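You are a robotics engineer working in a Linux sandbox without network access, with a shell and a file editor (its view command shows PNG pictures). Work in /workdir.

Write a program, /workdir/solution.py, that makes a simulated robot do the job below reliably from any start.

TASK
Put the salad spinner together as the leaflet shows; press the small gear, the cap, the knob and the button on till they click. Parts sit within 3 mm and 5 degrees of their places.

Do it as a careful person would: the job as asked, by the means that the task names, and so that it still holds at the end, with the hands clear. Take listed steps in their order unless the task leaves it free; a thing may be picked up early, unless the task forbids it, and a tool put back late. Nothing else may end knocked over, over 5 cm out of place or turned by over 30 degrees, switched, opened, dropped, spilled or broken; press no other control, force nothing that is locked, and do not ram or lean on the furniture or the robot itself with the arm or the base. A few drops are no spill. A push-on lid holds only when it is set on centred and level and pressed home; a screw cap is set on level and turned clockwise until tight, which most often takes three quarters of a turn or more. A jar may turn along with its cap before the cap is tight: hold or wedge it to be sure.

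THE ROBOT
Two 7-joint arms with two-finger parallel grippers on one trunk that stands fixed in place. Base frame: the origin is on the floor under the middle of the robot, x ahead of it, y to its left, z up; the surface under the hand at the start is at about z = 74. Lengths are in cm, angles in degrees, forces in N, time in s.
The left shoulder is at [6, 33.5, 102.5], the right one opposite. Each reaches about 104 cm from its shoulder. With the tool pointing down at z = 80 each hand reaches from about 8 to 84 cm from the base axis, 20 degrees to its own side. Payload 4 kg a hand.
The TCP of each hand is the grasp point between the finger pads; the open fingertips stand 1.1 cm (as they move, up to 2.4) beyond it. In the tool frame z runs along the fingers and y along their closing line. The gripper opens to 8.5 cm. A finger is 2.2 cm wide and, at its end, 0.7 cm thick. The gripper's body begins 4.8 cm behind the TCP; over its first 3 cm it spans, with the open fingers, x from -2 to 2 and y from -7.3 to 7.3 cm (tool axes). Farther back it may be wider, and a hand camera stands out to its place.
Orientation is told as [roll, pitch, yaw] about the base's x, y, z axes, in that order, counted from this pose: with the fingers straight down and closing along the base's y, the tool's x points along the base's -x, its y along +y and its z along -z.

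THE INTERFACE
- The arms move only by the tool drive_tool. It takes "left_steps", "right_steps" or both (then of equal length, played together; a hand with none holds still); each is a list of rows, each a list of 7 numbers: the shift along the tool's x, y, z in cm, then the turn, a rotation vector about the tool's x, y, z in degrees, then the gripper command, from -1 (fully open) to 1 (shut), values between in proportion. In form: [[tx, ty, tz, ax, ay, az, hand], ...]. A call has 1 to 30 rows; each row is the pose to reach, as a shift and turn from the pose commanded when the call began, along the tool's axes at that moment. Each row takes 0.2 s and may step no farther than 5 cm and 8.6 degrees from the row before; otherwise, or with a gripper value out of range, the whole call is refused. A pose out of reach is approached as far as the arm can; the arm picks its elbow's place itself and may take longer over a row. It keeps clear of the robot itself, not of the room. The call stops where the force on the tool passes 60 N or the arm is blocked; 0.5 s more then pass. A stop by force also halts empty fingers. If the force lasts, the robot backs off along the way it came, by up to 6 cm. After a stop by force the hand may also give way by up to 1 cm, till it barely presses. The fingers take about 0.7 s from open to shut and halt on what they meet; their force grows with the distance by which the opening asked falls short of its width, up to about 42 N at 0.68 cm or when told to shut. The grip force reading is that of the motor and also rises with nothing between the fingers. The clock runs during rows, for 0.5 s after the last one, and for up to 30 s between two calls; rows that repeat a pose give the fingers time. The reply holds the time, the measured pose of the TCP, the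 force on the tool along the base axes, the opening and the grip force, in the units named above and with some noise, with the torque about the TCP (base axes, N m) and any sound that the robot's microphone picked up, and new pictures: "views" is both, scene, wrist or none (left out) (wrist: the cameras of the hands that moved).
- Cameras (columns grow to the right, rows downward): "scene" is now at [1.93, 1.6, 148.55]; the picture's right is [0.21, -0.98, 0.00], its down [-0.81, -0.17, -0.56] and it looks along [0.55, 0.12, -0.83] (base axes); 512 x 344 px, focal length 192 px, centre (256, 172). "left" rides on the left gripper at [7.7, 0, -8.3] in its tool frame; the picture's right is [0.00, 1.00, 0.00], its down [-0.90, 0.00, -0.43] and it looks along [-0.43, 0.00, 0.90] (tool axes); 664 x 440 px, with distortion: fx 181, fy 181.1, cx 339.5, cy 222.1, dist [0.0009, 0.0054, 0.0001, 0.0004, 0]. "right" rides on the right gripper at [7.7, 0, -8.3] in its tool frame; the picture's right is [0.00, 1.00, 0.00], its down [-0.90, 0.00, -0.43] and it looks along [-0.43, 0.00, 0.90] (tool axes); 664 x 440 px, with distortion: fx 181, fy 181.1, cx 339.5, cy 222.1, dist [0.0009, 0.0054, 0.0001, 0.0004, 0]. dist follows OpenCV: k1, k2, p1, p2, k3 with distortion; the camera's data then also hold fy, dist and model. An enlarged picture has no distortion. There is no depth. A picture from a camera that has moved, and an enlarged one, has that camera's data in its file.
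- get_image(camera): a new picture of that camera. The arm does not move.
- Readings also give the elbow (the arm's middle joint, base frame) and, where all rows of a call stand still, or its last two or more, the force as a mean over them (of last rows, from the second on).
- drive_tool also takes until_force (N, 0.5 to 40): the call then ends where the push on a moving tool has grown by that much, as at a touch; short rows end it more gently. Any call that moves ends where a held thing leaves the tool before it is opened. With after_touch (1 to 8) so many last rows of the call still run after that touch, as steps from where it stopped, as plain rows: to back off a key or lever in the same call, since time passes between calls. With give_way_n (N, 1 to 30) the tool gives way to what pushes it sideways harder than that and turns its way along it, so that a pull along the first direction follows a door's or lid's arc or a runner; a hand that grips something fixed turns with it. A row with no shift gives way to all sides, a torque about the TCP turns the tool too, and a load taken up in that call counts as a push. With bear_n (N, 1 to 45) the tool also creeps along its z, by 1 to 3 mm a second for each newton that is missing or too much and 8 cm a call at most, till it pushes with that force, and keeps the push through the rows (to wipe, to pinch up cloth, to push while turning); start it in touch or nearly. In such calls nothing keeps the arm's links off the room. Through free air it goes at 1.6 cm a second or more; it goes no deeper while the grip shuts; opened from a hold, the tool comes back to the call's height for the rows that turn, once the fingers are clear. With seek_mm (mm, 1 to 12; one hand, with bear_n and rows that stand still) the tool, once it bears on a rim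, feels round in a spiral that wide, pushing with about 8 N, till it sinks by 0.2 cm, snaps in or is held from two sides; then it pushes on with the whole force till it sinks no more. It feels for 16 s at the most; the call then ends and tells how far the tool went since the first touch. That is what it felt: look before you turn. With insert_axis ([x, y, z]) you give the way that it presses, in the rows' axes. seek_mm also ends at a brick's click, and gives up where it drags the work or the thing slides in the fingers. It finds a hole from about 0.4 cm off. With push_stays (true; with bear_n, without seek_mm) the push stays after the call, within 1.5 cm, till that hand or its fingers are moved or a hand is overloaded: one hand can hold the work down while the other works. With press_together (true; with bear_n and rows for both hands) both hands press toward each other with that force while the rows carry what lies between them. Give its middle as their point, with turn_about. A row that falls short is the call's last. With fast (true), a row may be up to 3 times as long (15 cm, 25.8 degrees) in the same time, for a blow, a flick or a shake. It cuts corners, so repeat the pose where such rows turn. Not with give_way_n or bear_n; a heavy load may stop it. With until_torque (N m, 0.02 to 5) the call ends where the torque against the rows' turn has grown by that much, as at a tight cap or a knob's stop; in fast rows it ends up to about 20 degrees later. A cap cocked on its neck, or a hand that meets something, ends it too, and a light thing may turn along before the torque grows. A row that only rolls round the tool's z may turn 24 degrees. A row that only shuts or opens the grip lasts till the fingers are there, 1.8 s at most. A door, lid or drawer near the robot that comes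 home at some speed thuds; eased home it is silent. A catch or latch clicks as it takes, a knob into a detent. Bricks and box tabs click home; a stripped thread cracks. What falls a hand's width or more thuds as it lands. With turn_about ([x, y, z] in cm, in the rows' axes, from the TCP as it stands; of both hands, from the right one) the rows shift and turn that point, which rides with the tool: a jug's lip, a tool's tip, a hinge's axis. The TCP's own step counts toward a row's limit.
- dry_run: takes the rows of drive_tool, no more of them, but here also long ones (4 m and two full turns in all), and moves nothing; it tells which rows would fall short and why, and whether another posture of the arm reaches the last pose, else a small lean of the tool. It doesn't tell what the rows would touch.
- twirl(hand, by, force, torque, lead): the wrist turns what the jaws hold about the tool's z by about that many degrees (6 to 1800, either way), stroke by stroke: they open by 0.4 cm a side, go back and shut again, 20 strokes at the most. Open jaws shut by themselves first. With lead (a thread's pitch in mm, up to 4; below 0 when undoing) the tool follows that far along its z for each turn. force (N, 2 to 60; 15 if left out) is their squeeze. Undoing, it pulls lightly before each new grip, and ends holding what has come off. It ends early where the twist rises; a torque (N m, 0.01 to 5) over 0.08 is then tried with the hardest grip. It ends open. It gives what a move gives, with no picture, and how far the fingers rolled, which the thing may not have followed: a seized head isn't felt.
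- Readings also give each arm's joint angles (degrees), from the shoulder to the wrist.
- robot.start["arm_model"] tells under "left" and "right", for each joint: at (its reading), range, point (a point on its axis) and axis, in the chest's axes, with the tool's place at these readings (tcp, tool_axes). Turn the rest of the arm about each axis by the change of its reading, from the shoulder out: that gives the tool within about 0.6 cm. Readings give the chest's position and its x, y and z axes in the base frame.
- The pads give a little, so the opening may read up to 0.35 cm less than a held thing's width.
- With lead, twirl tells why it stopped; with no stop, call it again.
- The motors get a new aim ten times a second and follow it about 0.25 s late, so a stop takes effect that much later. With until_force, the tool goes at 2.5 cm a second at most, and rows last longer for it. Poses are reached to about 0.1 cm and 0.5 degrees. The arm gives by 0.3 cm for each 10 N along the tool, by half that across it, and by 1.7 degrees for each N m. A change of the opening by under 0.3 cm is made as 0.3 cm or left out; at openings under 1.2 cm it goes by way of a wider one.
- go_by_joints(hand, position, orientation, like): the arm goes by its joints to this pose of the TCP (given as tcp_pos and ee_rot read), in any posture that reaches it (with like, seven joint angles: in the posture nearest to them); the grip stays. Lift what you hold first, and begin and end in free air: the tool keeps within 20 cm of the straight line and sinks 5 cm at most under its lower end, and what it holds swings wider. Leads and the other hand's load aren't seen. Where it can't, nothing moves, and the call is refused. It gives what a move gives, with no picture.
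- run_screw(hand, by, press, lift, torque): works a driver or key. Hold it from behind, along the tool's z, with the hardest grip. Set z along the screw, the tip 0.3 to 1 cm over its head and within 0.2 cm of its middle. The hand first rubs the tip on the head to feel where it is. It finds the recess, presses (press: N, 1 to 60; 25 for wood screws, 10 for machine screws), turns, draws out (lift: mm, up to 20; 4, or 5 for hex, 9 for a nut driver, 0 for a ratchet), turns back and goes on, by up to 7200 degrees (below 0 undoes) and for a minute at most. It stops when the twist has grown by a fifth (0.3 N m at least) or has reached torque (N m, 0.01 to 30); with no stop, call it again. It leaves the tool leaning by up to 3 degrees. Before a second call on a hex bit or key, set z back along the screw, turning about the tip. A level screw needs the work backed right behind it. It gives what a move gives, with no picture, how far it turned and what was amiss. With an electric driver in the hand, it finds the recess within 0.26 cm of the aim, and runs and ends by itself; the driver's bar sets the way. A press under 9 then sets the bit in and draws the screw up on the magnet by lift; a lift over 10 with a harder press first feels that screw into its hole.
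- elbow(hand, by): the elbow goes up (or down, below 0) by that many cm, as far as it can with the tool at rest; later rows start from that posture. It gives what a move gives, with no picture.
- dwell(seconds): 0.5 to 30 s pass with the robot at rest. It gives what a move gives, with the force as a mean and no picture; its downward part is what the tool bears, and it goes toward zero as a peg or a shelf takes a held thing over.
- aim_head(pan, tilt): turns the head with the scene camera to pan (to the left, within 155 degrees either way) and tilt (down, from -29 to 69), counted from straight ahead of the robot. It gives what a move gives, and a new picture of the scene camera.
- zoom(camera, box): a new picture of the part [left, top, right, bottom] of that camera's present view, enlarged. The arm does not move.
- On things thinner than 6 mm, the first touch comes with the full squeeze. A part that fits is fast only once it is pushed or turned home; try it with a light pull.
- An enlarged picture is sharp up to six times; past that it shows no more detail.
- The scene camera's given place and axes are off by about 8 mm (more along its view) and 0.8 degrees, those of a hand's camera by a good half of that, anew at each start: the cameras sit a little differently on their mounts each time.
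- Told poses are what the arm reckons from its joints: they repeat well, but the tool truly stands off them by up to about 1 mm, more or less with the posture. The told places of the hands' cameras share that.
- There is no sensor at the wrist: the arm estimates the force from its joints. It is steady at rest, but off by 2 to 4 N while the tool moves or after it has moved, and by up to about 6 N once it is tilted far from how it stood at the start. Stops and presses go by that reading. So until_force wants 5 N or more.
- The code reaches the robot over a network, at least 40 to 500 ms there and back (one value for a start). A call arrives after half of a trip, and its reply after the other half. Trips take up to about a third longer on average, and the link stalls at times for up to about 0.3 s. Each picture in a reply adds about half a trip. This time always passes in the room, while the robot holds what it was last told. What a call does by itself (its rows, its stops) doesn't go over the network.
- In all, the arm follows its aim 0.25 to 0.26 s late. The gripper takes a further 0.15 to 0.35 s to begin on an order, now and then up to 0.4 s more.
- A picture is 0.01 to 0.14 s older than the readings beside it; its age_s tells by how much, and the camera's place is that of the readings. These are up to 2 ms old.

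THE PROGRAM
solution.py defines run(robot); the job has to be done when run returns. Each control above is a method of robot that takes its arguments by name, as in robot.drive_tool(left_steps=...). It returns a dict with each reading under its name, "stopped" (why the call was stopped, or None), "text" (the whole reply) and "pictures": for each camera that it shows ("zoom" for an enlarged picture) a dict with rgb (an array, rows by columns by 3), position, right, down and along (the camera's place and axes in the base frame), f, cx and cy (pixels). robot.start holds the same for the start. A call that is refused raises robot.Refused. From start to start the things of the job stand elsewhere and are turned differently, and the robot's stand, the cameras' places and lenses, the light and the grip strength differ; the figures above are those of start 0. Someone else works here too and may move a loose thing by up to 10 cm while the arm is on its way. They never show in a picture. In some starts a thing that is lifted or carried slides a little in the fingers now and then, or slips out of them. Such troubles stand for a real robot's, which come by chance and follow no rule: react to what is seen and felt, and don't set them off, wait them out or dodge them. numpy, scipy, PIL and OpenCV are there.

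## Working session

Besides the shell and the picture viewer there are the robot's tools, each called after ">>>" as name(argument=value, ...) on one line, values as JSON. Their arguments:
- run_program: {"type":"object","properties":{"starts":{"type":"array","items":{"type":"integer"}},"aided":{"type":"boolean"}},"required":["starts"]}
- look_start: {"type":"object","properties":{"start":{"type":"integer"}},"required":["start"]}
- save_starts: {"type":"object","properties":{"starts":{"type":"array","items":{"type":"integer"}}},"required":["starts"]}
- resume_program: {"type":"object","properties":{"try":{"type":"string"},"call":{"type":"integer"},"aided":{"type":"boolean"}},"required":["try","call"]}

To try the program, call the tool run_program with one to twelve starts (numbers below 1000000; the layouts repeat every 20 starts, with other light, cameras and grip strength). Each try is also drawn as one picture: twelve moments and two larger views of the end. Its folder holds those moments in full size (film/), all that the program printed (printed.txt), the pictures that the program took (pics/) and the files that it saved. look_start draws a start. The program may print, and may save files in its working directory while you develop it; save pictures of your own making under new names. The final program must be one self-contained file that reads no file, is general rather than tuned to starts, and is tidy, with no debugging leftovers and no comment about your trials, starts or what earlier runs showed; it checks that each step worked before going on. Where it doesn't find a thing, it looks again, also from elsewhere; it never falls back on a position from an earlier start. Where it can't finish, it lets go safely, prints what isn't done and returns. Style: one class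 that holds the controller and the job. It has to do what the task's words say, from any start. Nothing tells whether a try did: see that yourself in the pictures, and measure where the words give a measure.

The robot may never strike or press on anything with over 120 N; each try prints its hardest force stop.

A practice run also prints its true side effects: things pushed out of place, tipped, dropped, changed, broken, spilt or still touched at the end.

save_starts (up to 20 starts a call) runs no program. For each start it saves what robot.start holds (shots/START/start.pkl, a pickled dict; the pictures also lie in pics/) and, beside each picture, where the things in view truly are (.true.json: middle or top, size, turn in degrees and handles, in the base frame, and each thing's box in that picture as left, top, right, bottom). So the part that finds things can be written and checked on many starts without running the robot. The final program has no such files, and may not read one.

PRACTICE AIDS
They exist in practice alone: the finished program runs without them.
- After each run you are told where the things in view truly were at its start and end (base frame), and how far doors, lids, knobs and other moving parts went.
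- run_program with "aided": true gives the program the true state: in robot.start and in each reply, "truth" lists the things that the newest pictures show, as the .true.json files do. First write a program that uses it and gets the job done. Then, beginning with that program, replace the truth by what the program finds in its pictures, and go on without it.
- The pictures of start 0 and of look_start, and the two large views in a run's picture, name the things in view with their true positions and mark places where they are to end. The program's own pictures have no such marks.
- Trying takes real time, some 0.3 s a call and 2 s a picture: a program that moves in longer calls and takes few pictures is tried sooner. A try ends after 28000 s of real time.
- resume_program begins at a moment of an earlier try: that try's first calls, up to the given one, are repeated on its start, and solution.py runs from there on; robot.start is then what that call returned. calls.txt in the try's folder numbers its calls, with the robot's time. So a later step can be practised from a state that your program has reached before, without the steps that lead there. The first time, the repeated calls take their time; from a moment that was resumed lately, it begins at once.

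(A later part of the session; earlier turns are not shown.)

```bash
cd /workdir; awk '/INJECT small/{f=1} f' runs/022_start302/trace.txt | grep -v ends | cut -c1-180 | head -44; echo; awk '/INJECT lid/{f=1} f' runs/022_start300/trace.txt | grep -E "INJ|MISH|plan|either|search_pose small" | cut -c1-170 | head -14
```

```text
222 l INJECT small gear [49.5  4.6 88.1] spinner [55.4 12.7 73.9]
222 l MISHAP RuntimeError: injected drop @ ['bring', 'bring', 'set_on', 'travel'] [7.6, 43.4, -46.6, 81.3, 32.2, 69.1, 51.7]
226 l STEP small gear t 543.5
232 l search_pose small gear [46.54  1.22 75.18] t99.8 y-98 sup 0.75 55/65 st0.01 err [ 0.06 -0.11 -0.1 ] T100 
238 l search_pose knob [47.05 -6.42 72.81] t91.0 y-32 sup 0.08 14/89 st0.01 err [ 6.92 -1.27 -2.22] T90 
238 l search_pose knob [54.84  1.3  77.49] t108.0 y-39 sup 0.07 8/105 st0.00 err [12.96  3.64  1.97] T90 
241 l plan small gear stage t20 pick [ 44.   0.  77.   0. -15.  19.] put [42. 35. 77.  0. 65. 91.] tips [-0.52 -0.18  2.05] p85 h0.85 o1.2 6.1s 3 dry
245 l here small gear [46.49  1.2  75.24] t100.3 y-99 sup 0.92 96/104 st0.00 err [ 0.01 -0.12 -0.05] T100 d [ 0.04 -0.   -0.08] w 3.08
247 l feel left 0.07 F [-1.7, 1.4, 0.9] 
251 l MISHAP RuntimeError: a move was stopped: stopped in row 9 (left hand): the held thing left the tool; the commanded pose is now the measured one @ ['bring', 'bring', 'put_down
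255 l STEP small gear t 624.4
260 l search_pose small gear [40.06 28.47 73.37] t114.8 y109 sup 0.09 3/20 st0.00 err [-0.23  0.9  -2.08] T180 
260 l search_pose small gear [41.24 32.13 74.45] t124.9 y178 sup 0.06 6/61 st0.00 err [ 2.7   4.22 -1.15] T180 
262 l scan small gear [[39.6, 27.7, 74.0], [72.3, 38.3, 74.0], [72.0, 29.8, 74.0]] [39.4, 27.9, 75.0]
268 l search_pose small gear [39.5  27.87 76.06] t179.9 y-30 sup 0.89 59/63 st0.01 err [ 0.1  -0.03  0.01] T180 
271 l plan small gear stage t90 pick [ 39.  27.  77.  -0. -25.  86.] put [60. 34. 76.  0. 65. 88.] tips [-0.01 -0.03  1.44] p155 h0.80 o1.2 4.2s 3 dry
276 l here small gear [39.48 27.87 76.04] t179.6 y-30 sup 0.94 72/77 st0.00 err [ 0.08 -0.04 -0.01] T180 d [0.02 0.02 0.02] w 3.8
278 l feel left 0.06 F [0.4, 1.3, 2.8] 
283 l held small gear [60.07 33.07 78.15] t90.1 y-2 sup 0.88 71/81 st0.00 err [ 0.03 -0.18  0.05] T90 d [ 0.03 -0.01  0.09] w 2.28
285 l feel left 0.92 F [1.9, -2.9, 1.1] 
290 l STEP small gear t 716.0
295 l either_end small gear [60.11 33.03 75.35] t98.2 y-8 sup 0.30 47/130 st0.02 err [ 0.04 -0.01  0.1 ] T100 
295 l search_pose small gear [60.07 32.95 75.25] t99.6 y-2 sup 0.72 102/131 st0.02 err [ 0.04 -0.09 -0.03] T100 
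298 l plan small gear stage t90 pick [ 60.  31.  77.  -0.  10. 268.] put [47. 33. 77.  0.  0. 38.] tips [ 0.02 -0.55  2.05] p-90 h0.90 o1.2 5.7s 3 dry
303 l here small gear [60.03 32.98 75.27] t100.0 y-1 sup 0.94 77/82 st0.00 err [-0.   -0.05 -0.01] T100 d [ 0.04 -0.04 -0.02] w 3.16
307 l feel left 0.05 F [-0.6, -0.1, 2.1] 
313 l held small gear [45.23 31.26 78.14] t91.3 y127 sup 0.93 62/67 st0.00 err [ 0.07 -0.1  -0.08] T91 d [ 0.02 -0.11  0.06] w 1.84
315 l feel left 0.82 F [0.3, -1.5, 1.6] 
320 l STEP small gear t 796.1
326 l either_end small gear [45.19 31.27 75.06] t86.7 y132 sup 0.18 27/122 st0.02 err [ 0.06 -0.42  0.02] T100 
326 l search_pose small gear [45.19 31.66 75.25] t99.8 y-65 sup 0.70 92/119 st0.01 err [ 0.11 -0.1  -0.03] T100 
329 l plan small gear stage t20 pick [ 47.  33.  77.   0. -15. 218.] put [58. 33. 77. -0. 65. 88.] tips [0.44 0.32 2.05] p85 h0.85 o1.2 3.9s 3 dry
333 l here small gear [45.13 31.68 75.23] t100.3 y-65 sup 0.90 94/104 st0.00 err [ 0.04 -0.08 -0.06] T100 d [-0.03 -0.05  0.03] w 3.24
338 l feel left 0.06 F [0.9, -0.7, 0.4] 
344 l held small gear [58.06 32.18 77.33] t18.6 y-129 sup 0.86 61/70 st0.00 err [ 0.03 -0.16  0.03] T19 d [ 0.05 -0.03  0.14] w 1.88
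346 l feel left 0.96 F [1.1, -2.6, 1.0] 
351 l STEP small gear t 873.8
357 l either_end small gear [57.95 31.69 76.46] t156.5 y-5 sup 0.31 30/98 st0.03 err [-0.02 -0.31  0.5 ] T0 
357 l search_pose small gear [58.17 32.29 73.97] t0.2 y0 sup 0.82 131/154 st0.02 err [ 0.07 -0.11  0.02] T0 
358 l plan small gear seat pick [ 58.  32.  77.  -0.   0. 120.] put [55. 13. 88.  0.  0. 67.] tips [0.   0.   0.95] p0 h0.95 o1.2 1.5s 1 dry
362 l   base sound True 0.82 745/879 [55.5  12.74 83.76]
362 l fit_large basket [55.52 12.67 74.96] t0.4 y-66 sup 0.69 43/60 st0.00 err [ 0.1  -0.11 -0.04] T0 
362 l   base sound True 0.69 43/60 [55.52 12.67 74.96]
366 l here small gear [58.15 32.25 73.97] t0.0 y0 sup 0.82 87/106 st0.00 err [ 0.05 -0.15  0.02] T0 d [0.03 0.04 0.  ] w 3.28

154 r INJECT lid [55.  -3.6 89. ] spinner [56.8  7.  73.9]
154 r MISHAP RuntimeError: injected drop @ ['bring', 'bring', 'set_on', 'travel'] [16.2, 51.5, -32.6, 54.3, 25.1, 80.1, 24.8]
206 l MISHAP RuntimeError: there is no way to take the lid @ ['bring', 'bring', 'choose', 'choose'] [6.1, 51.1, -45.1, 57.2, 33.9, 82.8, 78.4]
214 r plan lid seat pick [ 64.  -8.  83.  -0.  42. -80.] put [  61.    5.   88.    0.    0. -111.] tips [5.   0.   1.35] p0 h1.50 o1.2 1.0s 1 dry
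248 r search_pose small gear [45.22 -6.79 74.73] t0.5 y0 sup 0.84 93/110 st0.01 err [-0.08  0.12  0.08] T0 
260 r plan small gear seat pick [ 45.  -7.  78.   0.  -0. -90.] put [ 57.   7.  88.   0.   0. -51.] tips [0.   0.   0.95] p0 h0.95 o1.2 1.3s 1 dry
278 r INJECT small gear [48.1 -3.3 88.2] spinner [56.8  7.1 73.9]
278 r MISHAP RuntimeError: injected drop @ ['bring', 'bring', 'set_on', 'travel'] [9.8, 42.4, -45.6, 82.2, 30.9, 68.4, 40.5]
287 r search_pose small gear [50.24 -7.52 74.28] t102.6 y160 sup 0.21 21/72 st0.00 err [  3.06 -12.99  -1.05] T100 
287 r search_pose small gear [49.27 -3.21 75.51] t78.4 y-3 sup 0.21 28/93 st0.02 err [ 1.01 -9.64  0.62] T100 
294 r search_pose small gear [48.04  6.45 75.24] t100.3 y1 sup 0.64 67/85 st0.02 err [-0.15  0.02 -0.05] T100 
296 r MISHAP RuntimeError: there is no way to take the small gear @ ['bring', 'bring', 'choose', 'choose'] [11.7, 53.2, -50.7, 56.3, 37.8, 84.7, 77.4]
304 l either_end small gear [48.19  6.37 75.2 ] t99.7 y0 sup 0.63 77/111 st0.01 err [-0.01 -0.07 -0.08] T100 
304 l search_pose small gear [48.19  6.37 75.2 ] t99.7 y0 sup 0.63 77/111 st0.01 err [-0.01 -0.07 -0.08] T100 
```

```bash
cd /workdir; wc -l src/*.py; cat dev/build.sh; ls runs | tail -20
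```

```text
   39 src/a_head.py
  112 src/b_shapes.py
  245 src/c_geom.py
  258 src/d_fit.py
  283 src/e_find.py
  201 src/m_motion.py
  292 src/n_seeing.py
  338 src/p_job.py
    4 src/z_run.py
 1772 total
#!/bin/bash
# build.sh [extra dev files] -> solution.py
cd /workdir; cat src/[a-y]_*.py > solution.py
if [ $# -eq 0 ]; then cat src/z_*.py >> solution.py; else for f in "$@"; do echo >> solution.py; cat dev/$f >> solution.py; done; fi
python3 -m py_compile solution.py
017_start100
017_start103
017_start115
017_start118
018_start300
018_start301
018_start302
018_start304
019_start305
019_start306
019_start307
019_start308
020_start308
021_start308
022_start300
022_start302
022_start307
022_start308
022_start309
022_start310
```

```bash
cd /workdir; cat src/a_head.py src/b_shapes.py src/c_geom.py
```

```text
"""Assemble the salad spinner: basket, cover, lid, two gears, cap, knob and button.

Every part is modelled as a few solids of revolution.  A part is first found by its colour or its
rings, then measured by fitting the model's edges to enlarged pictures of the hand cameras.
Lengths are in cm, forces in N.  A tool pose is [x, y, z, roll, pitch, yaw] with angles in degrees.
"""
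import functools
import itertools
from collections import Counter, namedtuple
from types import SimpleNamespace

import cv2
import numpy as np
from scipy.spatial.transform import Rotation

Frame = namedtuple("Frame", "R p")
Grasp = namedtuple("Grasp", "tool pitch width opening hold")

# ---------------------------------------------------------------------------------------- robot
TABLE = 74.0
BOARD_THICKNESS = 0.7
UP = np.array([0.0, 0.0, 1.0])
TOOL_DOWN = np.diag([-1.0, 1.0, -1.0])
SHOULDER = {"left": np.array([6.0, 33.5]), "right": np.array([6.0, -33.5])}
SIDE = {"left": 1.0, "right": -1.0}
SHOULDER_HEIGHT = 102.5
UPPER_ARM, FOREARM, WRIST_TO_TCP = 42.0, 31.4, 31.0
WRIST_RANGE = (26.5, 71.3)
REST_POSE = {hand: np.array([43, 59 * side, 104, 0, 0, 125 * side]) for hand, side in SIDE.items()}
REST_JOINTS = [-60, 25, -39, 82, 15, 79, 76]
FULL_OPENING = 8.5
PAD_HALF_WIDTH = 1.1
PAD_LENGTH = 3.8
MAX_ZOOM = 6.0
ON_TABLE = {"rise": 1e-3, "tilt": 0.01}
MAP_BORDER = 110
MAP_SCALE = 4
MAP_GRID = np.dstack(np.meshgrid(np.arange(10, 110, 1 / MAP_SCALE), np.arange(-70, 75, 1 / MAP_SCALE)))

# ---------------------------------------------------------------------------------------- parts
BLANK, ROUND, SHARP = range(3)


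def lathe(*profile, at=0.0, clear=False):
    """A solid of revolution about the vertical through (at, 0).

    The profile lists (radius, height) with the material on its left.  A ROUND corner shows only
    as an outline, a BLANK one gives no usable edge.  A clear solid hides nothing.
    """
    kinds = np.array([(*corner, SHARP)[2] if corner[0] else BLANK for corner in profile])
    return SimpleNamespace(corners=np.array([corner[:2] for corner in profile], float), kinds=kinds,
                           at=np.array([at, 0.0, 0.0]), clear=clear)


POST_X, SOCKET_X, PIN_X = 5.0, -5.5, 2.65
SHAPES = {
    "bowl": [
        lathe((1.8, 0.4, BLANK), (1.8, 0.9), (0.45, 0.9), (0.45, 1.98), (0.15, 2.28), (0, 2.28)),
        lathe((5.8, 0), (6.8, 0, BLANK), (6.8, 0.45), (9.2, 10.6), (8.9, 10.6), clear=True)],
    "basket": [
        lathe((0, 0), (6.0, 0), (7.78, 8.0), (7.46, 8.0), (5.8, 0.6, BLANK), (1.1, 0.6, BLANK),
              (1.1, 7.56), (0.5, 7.56), (0.5, 11.2), (0.3, 11.4), (0, 11.4))],
    "cover": [
        lathe((0.57, 0, BLANK), (7.9, 0, BLANK), (7.9, 0.25), (1.5, 0.25), (1.5, 1.4), (0.57, 1.4),
              (0.57, 0, BLANK))],
    "lid": [
        lathe((0.6, 0.8, BLANK), (8.8, 0.8, BLANK), (9.6, 0.8), (9.6, 2.3), (9.25, 2.3),
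              (9.25, 1.1), (0.6, 1.1), (0.6, 0.8, BLANK)),
        lathe((0.6, 1.1), (0.6, 3.75), (0.45, 3.9), (0, 3.9), at=POST_X),
        lathe((1.4, 1.1), (1.4, 1.8), (1.04, 1.8), (1.04, 1.1), (0, 1.1), at=SOCKET_X)],
    "large gear": [
        lathe((0.65, 0, BLANK), (3.8, 0, BLANK), (3.8, 0.8, BLANK), (1.35, 0.8), (1.35, 1.8),
              (0.65, 1.8), (0.65, 0, BLANK)),
        lathe((0.4, 0.8), (0.4, 2.15), (0.25, 2.3), (0, 2.3), at=PIN_X)],
    "small gear": [
        lathe((0, 1.3), (0.565, 1.3, BLANK), (0.565, 0), (1.15, 0, BLANK), (1.15, 0.8, BLANK),
              (0.95, 0.8), (0.95, 1.94, ROUND), (0.89, 2.04), (0, 2.1))],
    "cap": [
        lathe((0, 1.0), (0.645, 1.0, BLANK), (0.645, 0.1), (0.745, 0), (1.1, 0),
              (1.1, 1.3, ROUND), (1.04, 1.44), (0, 1.5))],
    "knob": [
        lathe((0, 1.5), (0.445, 1.5, BLANK), (0.445, 0.1), (0.545, 0), (1.05, 0),
              (1.05, 3.18, ROUND), (0.985, 3.34), (0, 3.4))],
    "button": [
        lathe((0, 0), (0.9, 0), (1.0, 0.1), (1.0, 1.95, ROUND), (0.93, 2.11, ROUND),
              (0.84, 2.18, ROUND), (0, 2.2))],
}

# A part shows as a patch of its colour with this radius at this height.
Part = namedtuple("Part", "colour patch patch_height radius height")
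PARTS = {
    "bowl": Part("white", 1.5, 0.9, 9.2, 10.6),
    "basket": Part("grey", 8.3, 4.8, 7.8, 11.4),
    "cover": Part("yellow", 7.0, 0.3, 7.9, 1.4),
    "lid": Part("green", 8.5, 1.7, 9.6, 3.9),
    "small gear": Part("white", 1.0, 1.9, 1.3, 2.1),
    "large gear": Part("white", 3.3, 1.5, 3.9, 2.3),
    "cap": Part("black", 1.1, 1.2, 1.1, 1.5),
    "knob": Part("green", 1.3, 1.4, 1.05, 3.4),
    "button": Part("red", 1.1, 1.4, 1.0, 2.2),
}

SURVEY_ORDER = ("lid", "cover", "basket", "bowl", "knob", "button", "cap", "large gear", "small gear")

# The upright cylinder of each part that the pads take; the fingertips stay above its low end.
Band = namedtuple("Band", "x radius low high")
BANDS = {
    "basket": Band(0, 0.5, 8.4, 11.2),
    "cover": Band(0, 1.5, 0.42, 1.4),
    "lid": Band(POST_X, 0.6, 1.35, 3.75),
    "small gear": Band(0, 0.95, 0.95, 1.95),
    "large gear": Band(0, 1.35, 0.95, 1.8),
    "cap": Band(0, 1.1, 0.25, 1.35),
    "knob": Band(0, 1.05, 0.8, 3.2),
    "button": Band(0, 1.0, 0.88, 2.0),
}
TEETH = {"small gear": Band(0, 1.28, 0.0, 0.8)}

# The leaflet's steps: the part below, the seat on it and how deep the two go into each other.
Step = namedtuple("Step", "base seat depth clicks")
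STEPS = {
    "basket": Step("bowl", (0, 0, 1.0), 1.3, False),
    "cover": Step("basket", (0, 0, 8.05), 3.35, False),
    "lid": Step("cover", (0, 0, 0.75), 1.8, False),
    "small gear": Step("basket", (0, 0, 9.92), 1.48, True),
    "large gear": Step("lid", (POST_X, 0, 1.1), 2.8, False),
    "cap": Step("large gear", (0, 0, 1.8), 1.0, True),
    "knob": Step("large gear", (PIN_X, 0, 0.8), 1.5, True),
    "button": Step("lid", (SOCKET_X, 0, 1.1), 0.7, True),
}
CRANK, CRANK_ANGLE = "large gear", -60.0
PRESS_LIMIT = 52.0
MOST_ATTEMPTS = 24
MOST_MISHAPS = 14
MOST_PLACES = 12


def surface_points(shape, spacing):
    points = []
    for solid in shape:
        for a, b in zip(solid.corners[:-1], solid.corners[1:]):
            for radius, height in np.linspace(a, b, int(np.linalg.norm(b - a) / spacing) + 2):
                angle = np.linspace(0, 2 * np.pi, int(2 * np.pi * radius / spacing) + 2)[1:]
                points.append(solid.at + np.column_stack(
                    [radius * np.cos(angle), radius * np.sin(angle), np.full(len(angle), height)]))
    return np.vstack(points)


SURFACES = {name: surface_points(SHAPES[name], 0.6 if part.radius > 5 else 0.25)
            for name, part in PARTS.items()}

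# ------------------------------------------------------------------------------------- geometry
def unit(v):
    return np.asarray(v, float) / np.linalg.norm(v)


def wrap(angle):
    return (angle + 180.0) % 360.0 - 180.0


def heading(degrees):
    return np.array([np.cos(np.radians(degrees)), np.sin(np.radians(degrees)), 0.0])


def directions(count):
    """So many directions, spread evenly from straight up to straight down."""
    heights = 1 - (2 * np.arange(count) + 1) / count
    return [heading(137.508 * k) * np.sqrt(1 - z * z) + z * UP for k, z in enumerate(heights)]


def azimuth(v):
    return np.degrees(np.arctan2(v[1], v[0]))


def angle_between(a, b):
    return np.degrees(np.arccos(np.clip(np.dot(unit(a), unit(b)), -1.0, 1.0)))


def angle_apart(a, b):
    """The angle by which one frame is turned against another."""
    return np.degrees(Rotation.from_matrix(a.R.T @ b.R).magnitude())


def turn(rotvec):
    return cv2.Rodrigues(np.asarray(rotvec, float))[0]


def turn_z(degrees):
    return turn(UP * np.radians(degrees))


def turn_onto(a, b):
    """The smallest rotation that takes direction a to direction b."""
    axis = np.cross(a, b)
    if np.linalg.norm(axis) < 1e-9:
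        axis = np.cross(a, [0.6, 0.8, 0.0])
    return turn(unit(axis) * np.radians(angle_between(a, b)))


def upright(x, y, z, yaw=0.0):
    return Frame(turn_z(yaw), np.array([x, y, z], float))


def compose(a, b):
    return Frame(a.R @ b.R, a.p + a.R @ b.p)


def inverse(a):
    return Frame(a.R.T, -a.R.T @ a.p)


def place(frame, points):
    return np.asarray(points, float) @ frame.R.T + frame.p


def local(frame, points):
    return (np.asarray(points, float) - frame.p) @ frame.R


def tilt_of(frame):
    return angle_between(frame.R[:, 2], UP)


def moved(frame, shift):
    return Frame(frame.R, frame.p + shift)


def middle_of(name, frame):
    return place(frame, [0, 0, PARTS[name].height / 2])


def frame_about(name, middle, axis):
    return Frame(turn_onto(UP, axis), middle - unit(axis) * PARTS[name].height / 2)


def end_for_end(name, frame):
    """The frame of the part turned over about the middle of its main body."""
    heights = SHAPES[name][0].corners[:, 1]
    pivot, axis = (heights.min() + heights.max()) / 2, frame.R[:, 2]
    return Frame(turn_onto(UP, -axis), frame.p + 2 * pivot * axis)


def deck_of(name, frame):
    """The middle of the level on which things come to rest on a large part."""
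    return place(frame, [0, 0, next(step.seat[2] for step in STEPS.values() if step.base == name)])


def lowest_point(name, frame):
    return place(frame, SURFACES[name])[:, 2].min()


def is_small(name):
    return PARTS[name].radius < 2


def size_of(name):
    """The scale on which a part is searched for: 1 for the small parts."""
    return max(PARTS[name].radius / 2.2, 1)


def tool_frame(pose):
    R = Rotation.from_euler("xyz", pose[3:], degrees=True).as_matrix() @ TOOL_DOWN
    return Frame(R, np.array(pose[:3], float))


def tip_depth(opening):
    """How far the fingertips stand beyond the TCP."""
    return np.sqrt(5.71 ** 2 - (opening / 2 - 0.5) ** 2) - 3.21


def hand_boxes(opening):
    """The hand as boxes [low corner, high corner] in the tool frame; the pads come first."""
    y, z = opening / 2, tip_depth(opening)
    layers = [(PAD_HALF_WIDTH, y, y + 0.72, z - PAD_LENGTH, z),
              (1.0, y, y + 1.35, z - 4.3, z - 0.6),
              (1.5, y, y + 3.3, z - 6.5, z - 4.2),
              (1.9, y, min(y + 5.5, 7.5), -9.5, z - 6.5)]
    boxes = []
    for half, inner, outer, back, front in layers:
        boxes += [[(-half, inner, back), (half, outer, front)],
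                  [(-half, -outer, back), (half, -inner, front)]]
    boxes += [[(-2.0, -4.2, -10.0), (2.0, 4.2, -4.8)],
              [(-5.3, -2.6, -16.0), (5.3, 2.6, -8.2)],
              [(-4.5, -4.5, -16.0), (4.5, 4.5, -8.2)],
              [(6.2, -1.4, -11.6), (9.8, 1.4, -8.2)],
              [(3.0, -4.8, -17.5), (8.0, 4.8, -13.7)],
              [(-4.7, -4.7, -35.0), (4.7, 4.7, -16.0)]]
    return np.array(boxes, float)


def hand_corners(opening):
    """The corners of the hand's boxes, eight to a box."""
    boxes = hand_boxes(opening)
    return np.stack([boxes[:, [i, j, k], [0, 1, 2]] for i, j, k in np.ndindex(2, 2, 2)], axis=1)


def hand_gap(tool, opening, points, enough=4.0):
    """The distance from the hand to the nearest of the points."""
    boxes, q = hand_boxes(opening), local(tool, points)
    q = q[np.all((q > boxes.min(axis=(0, 1)) - enough) & (q < boxes.max(axis=(0, 1)) + enough), axis=1)]
    outside = np.maximum(np.maximum(boxes[:, 0] - q[:, None], q[:, None] - boxes[:, 1]), 0)
    return float(np.sqrt((outside ** 2).sum(axis=2).min(initial=enough ** 2)))


def part_gap(name, frame, points):
    """The distance from the cylinder round a part to the nearest of the points."""
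    x, y, z = local(frame, points).T
    radial = np.maximum(np.hypot(x, y) - PARTS[name].radius, 0)
    axial = np.maximum(np.maximum(-z, z - PARTS[name].height), 0)
    return float(np.hypot(radial, axial).min())


def wrist_of(hand, tool):
    """The wrist's place as seen from the shoulder."""
    return tool.p - WRIST_TO_TCP * tool.R[:, 2] - [*SHOULDER[hand], SHOULDER_HEIGHT]


def twist_of(hand, tool):
    """How far the tool is turned outward from the wrist's stop, where the camera faces the shoulder."""
    yaw = azimuth(tool.R[:, 1]) - 90
    return 150 + wrap(SIDE[hand] * (yaw - azimuth(wrist_of(hand, tool))) - 150)


def reaches(hand, tool):
    """Whether the arm can hold the tool there with its elbow up, clear of the other arm."""
    wrist = wrist_of(hand, tool)
    span, along = np.linalg.norm(wrist), unit(wrist)
    column = place(tool, [(0, 0, 0), (0, 0, -WRIST_TO_TCP)])[:, :2] - SHOULDER[hand] * [1, -1]
    if (not WRIST_RANGE[0] < span < WRIST_RANGE[1] or np.hypot(*wrist[:2]) < 24
            or np.linalg.norm(column, axis=1).min() < 19):
        return False
    share = (UPPER_ARM ** 2 - FOREARM ** 2 + span ** 2) / (2 * span)
    elbow = share * along + np.sqrt(UPPER_ARM ** 2 - share ** 2) * unit(UP - along[2] * along)
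    return angle_between(wrist - elbow, tool.R[:, 2]) < 106 and 20 < twist_of(hand, tool) < 290


def pose_of(hand, tool):
    """The tool frame as a pose, with its yaw in the turn that the wrist can reach there."""
    roll, pitch, yaw = Rotation.from_matrix(tool.R @ TOOL_DOWN).as_euler("xyz", degrees=True)
    about = azimuth(wrist_of(hand, tool)) + SIDE[hand] * twist_of(hand, tool)
    return np.array([*tool.p, roll, pitch, about + wrap(yaw - about)])


def raised(hand, pose, height):
    """The pose at another height, drawn toward the shoulder if the arm is too short for it."""
    pose = np.array([*pose[:2], height, *pose[3:]])
    wrist = wrist_of(hand, tool_frame(pose))
    longest = np.sqrt(max(WRIST_RANGE[1] ** 2 - wrist[2] ** 2, 0))
    pose[:2] -= unit(wrist[:2]) * max(np.linalg.norm(wrist[:2]) - longest, 0)
    return pose


def between(poses, step, degrees):
    """Poses along the straight lines through the given ones, without the first."""
    path = []
    for a, b in zip(poses[:-1], poses[1:]):
        count = max(np.linalg.norm((b - a)[:3]) / step, np.abs((b - a)[3:]).sum() / degrees)
        path += list(np.linspace(a, b, int(count) + 2)[1:])
    return path


def end_grasps(name, R, play):
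    """Grasps of a lying part by its two ends, deepest first, with the tool's axes R in its frame."""
    length = PARTS[name].height
    for overshoot, offset in itertools.product((0.6, 0.45, 0.3, 0.1), (0, 0.35, -0.35, 0.7, -0.7)):
        point = UP * length / 2 + R @ [offset, 0, overshoot - tip_depth(length)]
        yield Grasp(Frame(R, point), 90, length, length + 2 * play, 0.5 + overshoot - abs(offset) / 3)


def side_grasps(name, pitch, spin, play):
    """Grasps of the part, deepest first: the tool in its frame, and the length of each pad's hold.

    The fingers lean from the part's axis by pitch, close across the heading spin and come with
    some play on each side.  Beyond a pitch of 90 degrees they come from the part's base, and stay
    clear of the table when it is laid down.
    """
    band = TEETH.get(name, BANDS[name]) if abs(pitch) > 90 else BANDS[name]
    R = tool_frame([0, 0, 0, 0, pitch, spin]).R
    rise, run = PAD_HALF_WIDTH * np.abs([np.sin(np.radians(pitch)), np.cos(np.radians(pitch))])
    outward = np.sign(pitch) * -heading(spin)
    free_end = band.low if name in TEETH else 0.15
    if abs(pitch) < 40:
        heights, beyond = np.arange(band.low + rise, band.high, 0.15), [0.0]
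    elif abs(pitch) <= 90:
        heights, beyond = np.arange(free_end, band.high, 0.15) + rise, np.arange(0.7, 0, -0.15)
    else:
        heights = np.arange(PARTS[name].height - 0.2, 0, -0.15) - rise
        beyond = min(0.7, band.radius - 0.25 - run) - np.array([0, 0.15, 0.3])
    axis = np.array([(band.x, 0, z) for z in np.arange(min(band.low, free_end), band.high, 0.05)])
    for height, overshoot in itertools.product(heights, beyond):
        tips = Frame(R, np.array([band.x, 0, height]) + overshoot * outward)
        x, _, z = local(tips, axis).T
        hold = 0.05 * np.count_nonzero((np.abs(x) < PAD_HALF_WIDTH - 0.1) & (z < -0.05))
        if hold > 0.45:
            tool = moved(tips, -R[:, 2] * tip_depth(2 * band.radius))
            yield Grasp(tool, pitch, 2 * band.radius, 2 * (band.radius + play), min(hold, 1.5))
```

```bash
cd /workdir; cat src/p_job.py
```

```text
    # --------------------------------------------------------------------------------- planning
    def seat(self, name):
        """The upright frame of the part once it is in its place."""
        step = STEPS[name]
        base = self.where[step.base]
        entry = place(base, np.add(step.seat, step.depth * UP))
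        return upright(*entry - step.depth * UP, azimuth(base.R[:, 0]) + CRANK_ANGLE)

    def is_seated(self, name):
        """Whether the part's recorded frame is that of its place, pressed home or not."""
        frame, seat = self.where[name], self.seat(name)
        offset, angle = frame.p - seat.p, angle_apart(frame, seat) if name == CRANK else tilt_of(frame)
        return np.hypot(*offset[:2]) < 0.4 and abs(offset[2]) < 0.35 and angle < 5

    def free_spots(self, name):
        """Points of the bare table, well apart, where the part can be set down."""
        part = self.where[name].p
        inward = unit(self.where["bowl"].p[:2] - part[:2])
        plan = plan_view([self.scan(part + [*8 * inward, 0])], self.wood[self.hand])
        bare = cv2.morphologyEx(np.uint8(plan.maps["wood"] > 0.5), cv2.MORPH_CLOSE, np.ones((3, 3)))
        room = cv2.distanceTransform(bare * self.table, cv2.DIST_L2, 5) / MAP_SCALE - PARTS[name].radius
        room, points = (room * self.work_area)[::8, ::8], plan.points[::8, ::8] - UP
        span, way, spinner = (np.linalg.norm(points[..., :2] - point[:2], axis=2)
                              for point in (SHOULDER[self.hand], part, self.where["bowl"].p))
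        cost = 0.1 * way + 0.3 * np.abs(span - 52) - np.minimum(room, 8) - np.minimum(spinner, 21)
        spots = []
        for point in points[room > 3][np.argsort(cost[room > 3])]:
            if len(spots) < 8 and all(np.linalg.norm(point - spot) > 6 for spot in spots):
                spots.append(point)
        return spots

    def picks(self, name, leans, play, gap):
        """Grasps of the part as it lies that keep this gap to other things, best first.

        leans gives a cost for each roll and pitch of the tool against the part's axis.
        """
        frame, band, obstacles = self.where[name], BANDS[name], self.obstacles(name)
        middle, others = middle_of(name, frame), self.others(name)
        beside = obstacles[np.linalg.norm(obstacles - middle, axis=1) < 5]
        floor = max(lowest_point(name, frame) + 0.16, self.floor.get(name, 0))
        spins = np.arange(0, 360, 15) + (azimuth(frame.R[2]) if tilt_of(frame) > 3 else 0)
        chance, options = np.random.default_rng(self.attempt), []
        for (roll, pitch), sign, spin in itertools.product(leans, (1, -1), spins):
            R = tool_frame([0, 0, 0, sign * roll, sign * pitch, spin]).R
            slant = angle_between(frame.R @ R[:, 2], -UP)
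            skew = abs(angle_between(frame.R @ R[:, 1], UP) - 90)
            if slant > 50 or skew > (32 if pitch < 40 else 6) or sign < 0 == roll == pitch:
                continue
            best = None
            for grasp in end_grasps(name, R, play) if roll else side_grasps(name, sign * pitch, spin, play):
                if best is None or grasp.hold > best.hold + 0.04:
                    tool = compose(frame, grasp.tool)
                    heights = place(tool, hand_corners(grasp.opening))[..., 2]
                    if (heights[:2].min() > floor and heights[4:].min() > floor + 1
                            and hand_gap(tool, grasp.opening, beside) > gap):
                        best = grasp
            if best:
                tool = compose(frame, best.tool)
                view = self.view_from(moved(tool, -3 * tool.R[:, 2]))
                before_camera = inverse(best.tool).p[0] * bool(band.x)
                cost = (leans[roll, pitch] + (slant + skew) / 30 - 2 * min(best.hold, 1.1)
                        + abs(twist_of(self.hand, tool) - 130) / 250 + 0.2 * max(before_camera, -2)
                        - is_small(name) * in_sight(view, place(frame, SURFACES[name][::40]), others).mean()
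                        + 0.5 * min(self.mishaps[name, self.hand], 3) * chance.random())
                options.append((cost, best))
        own = SURFACES[name][SURFACES[name][:, 2] > band.low]
        for _, grasp in sorted(options, key=lambda option: option[0]):
            tool, opening = compose(frame, grasp.tool), grasp.opening
            path = [moved(tool, -back * tool.R[:, 2]) for back in (0, 1.5, 3)] + [moved(tool, 3 * UP)]
            bumped = any(np.linalg.norm(tool.p - bump.p) < 0.6 and angle_apart(tool, bump) < 20
                         for bump in self.bumps)
            if not bumped and hand_gap(grasp.tool, opening, own) > 0.4 * play and all(
                    reaches(self.hand, t) and hand_gap(t, opening, obstacles) > gap for t in path):
                yield grasp

    def puts(self, name, grasp, spots):
        """Frames in which the part so grasped can be let go: on its seat, or else at the spots.

        At a spot it is stood on its base if the grasp allows, or else laid down so that the next
        grasp can do that.
        """
        obstacles, opening = self.obstacles(name), grasp.width + 1.2
        laid = abs(grasp.pitch) >= 90
        slant = grasp.pitch - np.copysign(90, grasp.pitch) if laid else np.clip(grasp.pitch, -65, 65)
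        keyed = name == CRANK and not spots
        twists = [0] if keyed else [90, 120, 60, 150, 180, 40, 210] + [25, 235] * (not spots)
        places = spots or [self.seat(name).p]
        for i, j in sorted(np.ndindex(len(places), len(twists)), key=sum):
            outward = azimuth(places[i][:2] - SHOULDER[self.hand])
            R = tool_frame([0, 0, 0, 0, slant, outward + SIDE[self.hand] * twists[j]]).R
            goal = self.seat(name) if keyed else Frame(R @ grasp.tool.R.T, places[i])
            if spots:
                goal = moved(goal, (places[i] - middle_of(name, goal)) * [1, 1, 0]
                             + (TABLE - lowest_point(name, goal)) * UP)
                next_twist = SIDE[self.hand] * (azimuth(-goal.R[:, 2]) - outward) % 360
                if part_gap(name, goal, obstacles) < 3 or laid and not 40 < next_twist < 240:
                    continue
            tool = compose(goal, grasp.tool)
            heights = place(tool, hand_corners(opening))[..., 2]
            if (reaches(self.hand, tool) and reaches(self.hand, moved(tool, 5 * UP))
                    and heights[:2].min() > TABLE + 0.1 and heights[6:].min() > TABLE + 0.35
                    and hand_gap(tool, opening, obstacles) > (1.5 if spots else 0.05)):
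                yield goal

    def choose(self, name):
        """A grasp of the part and the frame to bring it to, and whether that is its seat."""
        direct = {(0, 0): 0, (0, 12): 0.8, (0, 24): 1.6}
        standing = {(0, 0): 0, (0, 25): 0.2, (0, 45): 0.3, (0, 55): 0.3, (0, 65): 0.4, (0, 75): 0.9,
                    (0, 85): 1.2}
        lying = {(0, 90): 0, (0, 115): 0, (0, 135): 0, (0, 145): 0, (0, 155): 0}
        if is_small(name):
            lying[90, 0] = 0.5
        roomy, tight = ((0.6, 0.8), (0.6, 0.3)), ((0.4, 0.2), (0.35, 0.02))
        free_spots = functools.cache(self.free_spots)
        for clearances, leans in itertools.product((roomy, tight), (direct, standing, lying)):
            spots = [] if leans is direct else free_spots(name)
            if leans is not direct and not spots:
                continue
            plans = ((grasp, goal) for play, gap in clearances
                     for grasp in self.picks(name, leans, play, gap)
                     for goal in itertools.islice(self.puts(name, grasp, spots), 2))
            for grasp, goal in itertools.islice(plans, 20):
                if self.can_follow([compose(frame, grasp.tool) for frame in (self.where[name], goal)]):
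                    return grasp, goal, leans is direct
        self.mishaps[self.step, self.hand] += 3
        raise RuntimeError(f"there is no way to take the {name}")

    # --------------------------------------------------------------------------------- handling
    def pick(self, name, grasp):
        """Take the part and lift it."""
        frame, width = self.where[name], grasp.width
        tool = compose(frame, grasp.tool)
        self.set_opening(grasp.opening)
        self.travel(moved(tool, -3 * tool.R[:, 2]), within=0.1)
        fit = self.fit_here(name, frame)
        if fit.expected > 25 and (fit.support < 0.35 or np.linalg.norm(fit.frame.p - frame.p) > 0.6):
            raise RuntimeError(f"the {name} is no longer where it was")
        self.go(pose_of(self.hand, moved(tool, -1.5 * tool.R[:, 2])), within=0.06, step=0.5, until_force=10)
        if self.feel(pose_of(self.hand, tool), 8) > 0.25:
            tips = place(self.tool(), hand_corners(self.opening()))[:2, :, 2].min()
            if tips < TABLE + BOARD_THICKNESS + 0.3 and name not in self.floor:
                self.floor[name] = TABLE + BOARD_THICKNESS + 0.16
            else:
                self.bumps.append(tool)
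            self.move(pose_of(self.hand, moved(tool, -3 * tool.R[:, 2])), step=1.0)
            raise RuntimeError(f"the fingers met something beside the {name}")
        self.set_opening(0)
        if not -0.5 < self.opening() - width < 0.3:
            self.let_go()
            raise RuntimeError(f"the fingers did not close on the {name} as they should")
        self.held = SimpleNamespace(name=name, frame=compose(inverse(self.tool()), frame), taken=frame,
                                    width=width)
        self.floor.pop(name, None)
        self.go(self.pose() + [0, 0, 3, 0, 0, 0], step=0.75)

    def check_grip(self):
        """Measure how the part sits in the fingers now; tell whether that could be seen."""
        name, tool = self.held.name, self.tool()
        if self.opening() < self.held.width - 0.9:
            raise RuntimeError(f"the {name} slipped out")
        self.where[name] = compose(tool, self.held.frame)
        pinch = Frame(tool.R, place(tool, [0, 0, tip_depth(self.opening()) - 0.5]))
        slid = [compose(moved(pinch, -slide * UP), compose(Frame(turn([0, swing, 0]), 0 * UP),
                                                           compose(inverse(pinch), self.where[name])))
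                for slide in (0, 0.7, 1.4, 2.1) for swing in np.radians([0, 7, -7, 14, -14])]
        fit = self.fit_here(name, self.where[name], slid)
        if fit.support > 0.42:
            self.where[name], self.held.frame = fit.frame, compose(inverse(tool), fit.frame)
        return fit.support > 0.42

    def tool_for(self, goal):
        """The tool frame that brings the held part to the goal; only the crank's spin matters."""
        R = goal.R if self.held.name == CRANK else self.tool().R @ self.held.frame.R
        return compose(Frame(turn_onto(R[:, 2], goal.R[:, 2]) @ R, goal.p), inverse(self.held.frame))

    def let_go(self):
        """Open the fingers a little and draw them back."""
        self.set_opening(self.opening() + 1.4)
        if self.held:
            self.where[self.held.name], self.held = compose(self.tool(), self.held.frame), None
        tool = self.tool()
        self.move(pose_of(self.hand, moved(tool, -3 * tool.R[:, 2])), step=0.75)

    def put_down(self, goal):
        """Set the held part on the table."""
        name = self.held.name
        self.travel(compose(moved(goal, 3 * UP), inverse(self.held.frame)))
        self.check_grip()
        self.go(pose_of(self.hand, self.tool_for(moved(goal, 2.5 * UP))), step=0.5, until_force=10)
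        if self.feel(pose_of(self.hand, self.tool_for(moved(goal, -0.9 * UP))), 6) < 0.2:
            raise RuntimeError(f"nothing bears the {name} there")
        self.move(self.pose() + [0, 0, 0.1, 0, 0, 0])
        self.let_go()
        self.measured.add(name)

    def set_on(self, goal):
        """Bring the held part to its seat, feel it down all the way and let it go."""
        name = self.held.name
        step, seat = STEPS[name], self.seat(name)
        self.travel(compose(Frame(goal.R, seat.p + (step.depth + 2.5) * UP), inverse(self.held.frame)))
        across = self.tool().R[:, 1]
        ways = np.cross(across, UP), across
        for nudge in [0 * UP, 0 * UP, *(0.18 * k * way for k in (1, -1) for way in ways)]:
            if not self.check_grip():
                raise RuntimeError(f"the {name} does not sit well in the fingers")
            self.check_spinner()
            aim = moved(seat, nudge)
            self.go(pose_of(self.hand, self.tool_for(moved(aim, (step.depth + 0.6) * UP))),
                    within=0.05, step=0.5, until_force=10)
            down = pose_of(self.hand, self.tool_for(moved(aim, -0.5 * UP)))
            if self.feel(down, 7) < 0.9 or self.feel(down, 13) < 0.9:
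                self.let_go()
                return
            self.go(pose_of(self.hand, self.tool_for(moved(aim, (step.depth + 1.5) * UP))), step=0.5)
        raise RuntimeError(f"the {name} did not go down onto its seat")

    def press(self, name):
        """Press the seated part with the shut fingertips until it clicks."""
        top = place(self.where[name], [0, 0, PARTS[name].height])
        self.use_nearest(top)
        self.set_opening(0)
        outward = azimuth(top[:2] - SHOULDER[self.hand])
        for pitch, twist in ((0, 90), (12, 180), (24, 180), (-12, 180)):
            R = tool_frame([0, 0, 0, 0, pitch, outward + SIDE[self.hand] * twist]).R
            tool = Frame(R, top - R @ [-np.sign(pitch) * PAD_HALF_WIDTH, 0, tip_depth(0)])
            if reaches(self.hand, moved(tool, 3 * UP)):
                break
        self.travel(moved(tool, 2.5 * UP), within=0.1)
        if self.feel(pose_of(self.hand, moved(tool, -0.8 * UP)), 6) < 0.2:
            raise RuntimeError(f"the {name} was not under the fingers")
        way, travelled = unit(R[:, 2] - UP) @ R, 0.0
        while name not in self.clicked and self.upward_force() < PRESS_LIMIT - 2 and travelled < 3:
            length = min(0.3, 0.025 * (PRESS_LIMIT - self.upward_force()))
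            self.push(way * length)
            travelled += length
        self.push(way * 0.1)
        self.push(-way * (travelled + 0.5))
        self.go(pose_of(self.hand, moved(tool, 2.5 * UP)), step=1.0)
        if name not in self.clicked:
            raise RuntimeError(f"the {name} did not click")

    def push(self, shift):
        self.drive([[*map(float, share * shift), 0.0, 0.0, 0.0, self.grip[self.hand]]
                    for share in (0.33, 0.67, 1, 1)])

    def recover(self):
        """Set down what the hand still holds and draw the hand back."""
        for action in (self.put_back, self.give_up_load, self.rest):
            try:
                action()
            except (RuntimeError, self.robot.Refused) as trouble:
                print("While freeing the hand:", trouble)

    def put_back(self):
        if self.held and self.opening() > 0.4:
            self.put_down(self.held.taken)

    def give_up_load(self):
        """Open the fingers after a load is lost, and expect the part on what is below."""
        if self.held:
            name = self.held.name
            self.let_go()
            point, deck = self.where[name].p, self.deck()
            on_top = np.linalg.norm((point - deck)[:2]) < PARTS[self.top_part()].radius
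            self.where[name] = upright(*point[:2], deck[2] if on_top else TABLE)
            self.measured.discard(name)

    # -------------------------------------------------------------------------------------- job
    def prepare(self):
        """Find the parts, calibrate both hand cameras and measure the bowl."""
        self.survey()
        for hand, name in (("right", "lid"), ("left", "cover")):
            if hand not in self.calibrated:
                self.use(hand)
                self.search(name, self.calibrate, any_hand=False)
                self.calibrated.add(hand)
        self.locate("bowl")
        places = np.array([frame.p[:2] for frame in self.where.values()])
        self.work_area = hull_area((places - MAP_GRID[0, 0]) * MAP_SCALE)
        self.built = ["bowl"]

    def bring(self, name):
        """Take the part to its seat, or at least into a lie from which that can be done."""
        if self.top_part() not in self.measured:
            self.locate(self.top_part())
        self.use_nearest(*(self.where[part].p for part in (name, "bowl") if part in self.where))
        self.locate(name)
        if self.use_nearest(self.where[name].p, self.where["bowl"].p):
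            self.locate(name)
        if not self.is_seated(name):
            for other, frame in self.standing(name, *self.measured).items():
                if np.linalg.norm(frame.p - self.where[name].p) < PARTS[other].radius + 8:
                    self.measure(other)
            grasp, goal, to_seat = self.choose(name)
            if not to_seat:
                self.pick(name, grasp)
                self.put_down(goal)
                self.rest()
                return
            self.measure_base(name, goal.R @ grasp.tool.R)
            self.pick(name, grasp)
            self.set_on(goal)
            self.set_opening(FULL_OPENING)
            if not self.measure(name) or not self.is_seated(name):
                raise RuntimeError(f"the {name} is not on its seat")
        self.built.append(name)

    def missing(self):
        """The parts that are not yet on, or not yet pressed home, in the leaflet's order."""
        return [name for name, step in STEPS.items()
                if name not in self.built or step.clicks and name not in self.clicked]

    def run(self):
        for self.hand in SIDE:
            self.rest()
        tries = Counter()
        while self.missing():
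            self.step = self.missing()[0] if self.built else None
            self.attempt = tries[self.step]
            tries[self.step] += 1
            if self.attempt == MOST_ATTEMPTS or sum(self.mishaps[self.step, h] for h in SIDE) > MOST_MISHAPS:
                break
            try:
                if not self.built:
                    self.prepare()
                elif self.step not in self.built:
                    self.bring(self.step)
                else:
                    self.press(self.step)
            except (RuntimeError, self.robot.Refused) as trouble:
                print("Trying again:", trouble)
                slipped = self.held and self.opening() < 0.4
                self.mishaps[self.step, self.hand] += 0.3 if slipped else 1
                self.recover()
        self.recover()
        missing = ", ".join(self.missing())
        print("Not done: " + missing if missing else "The salad spinner is assembled.")
```

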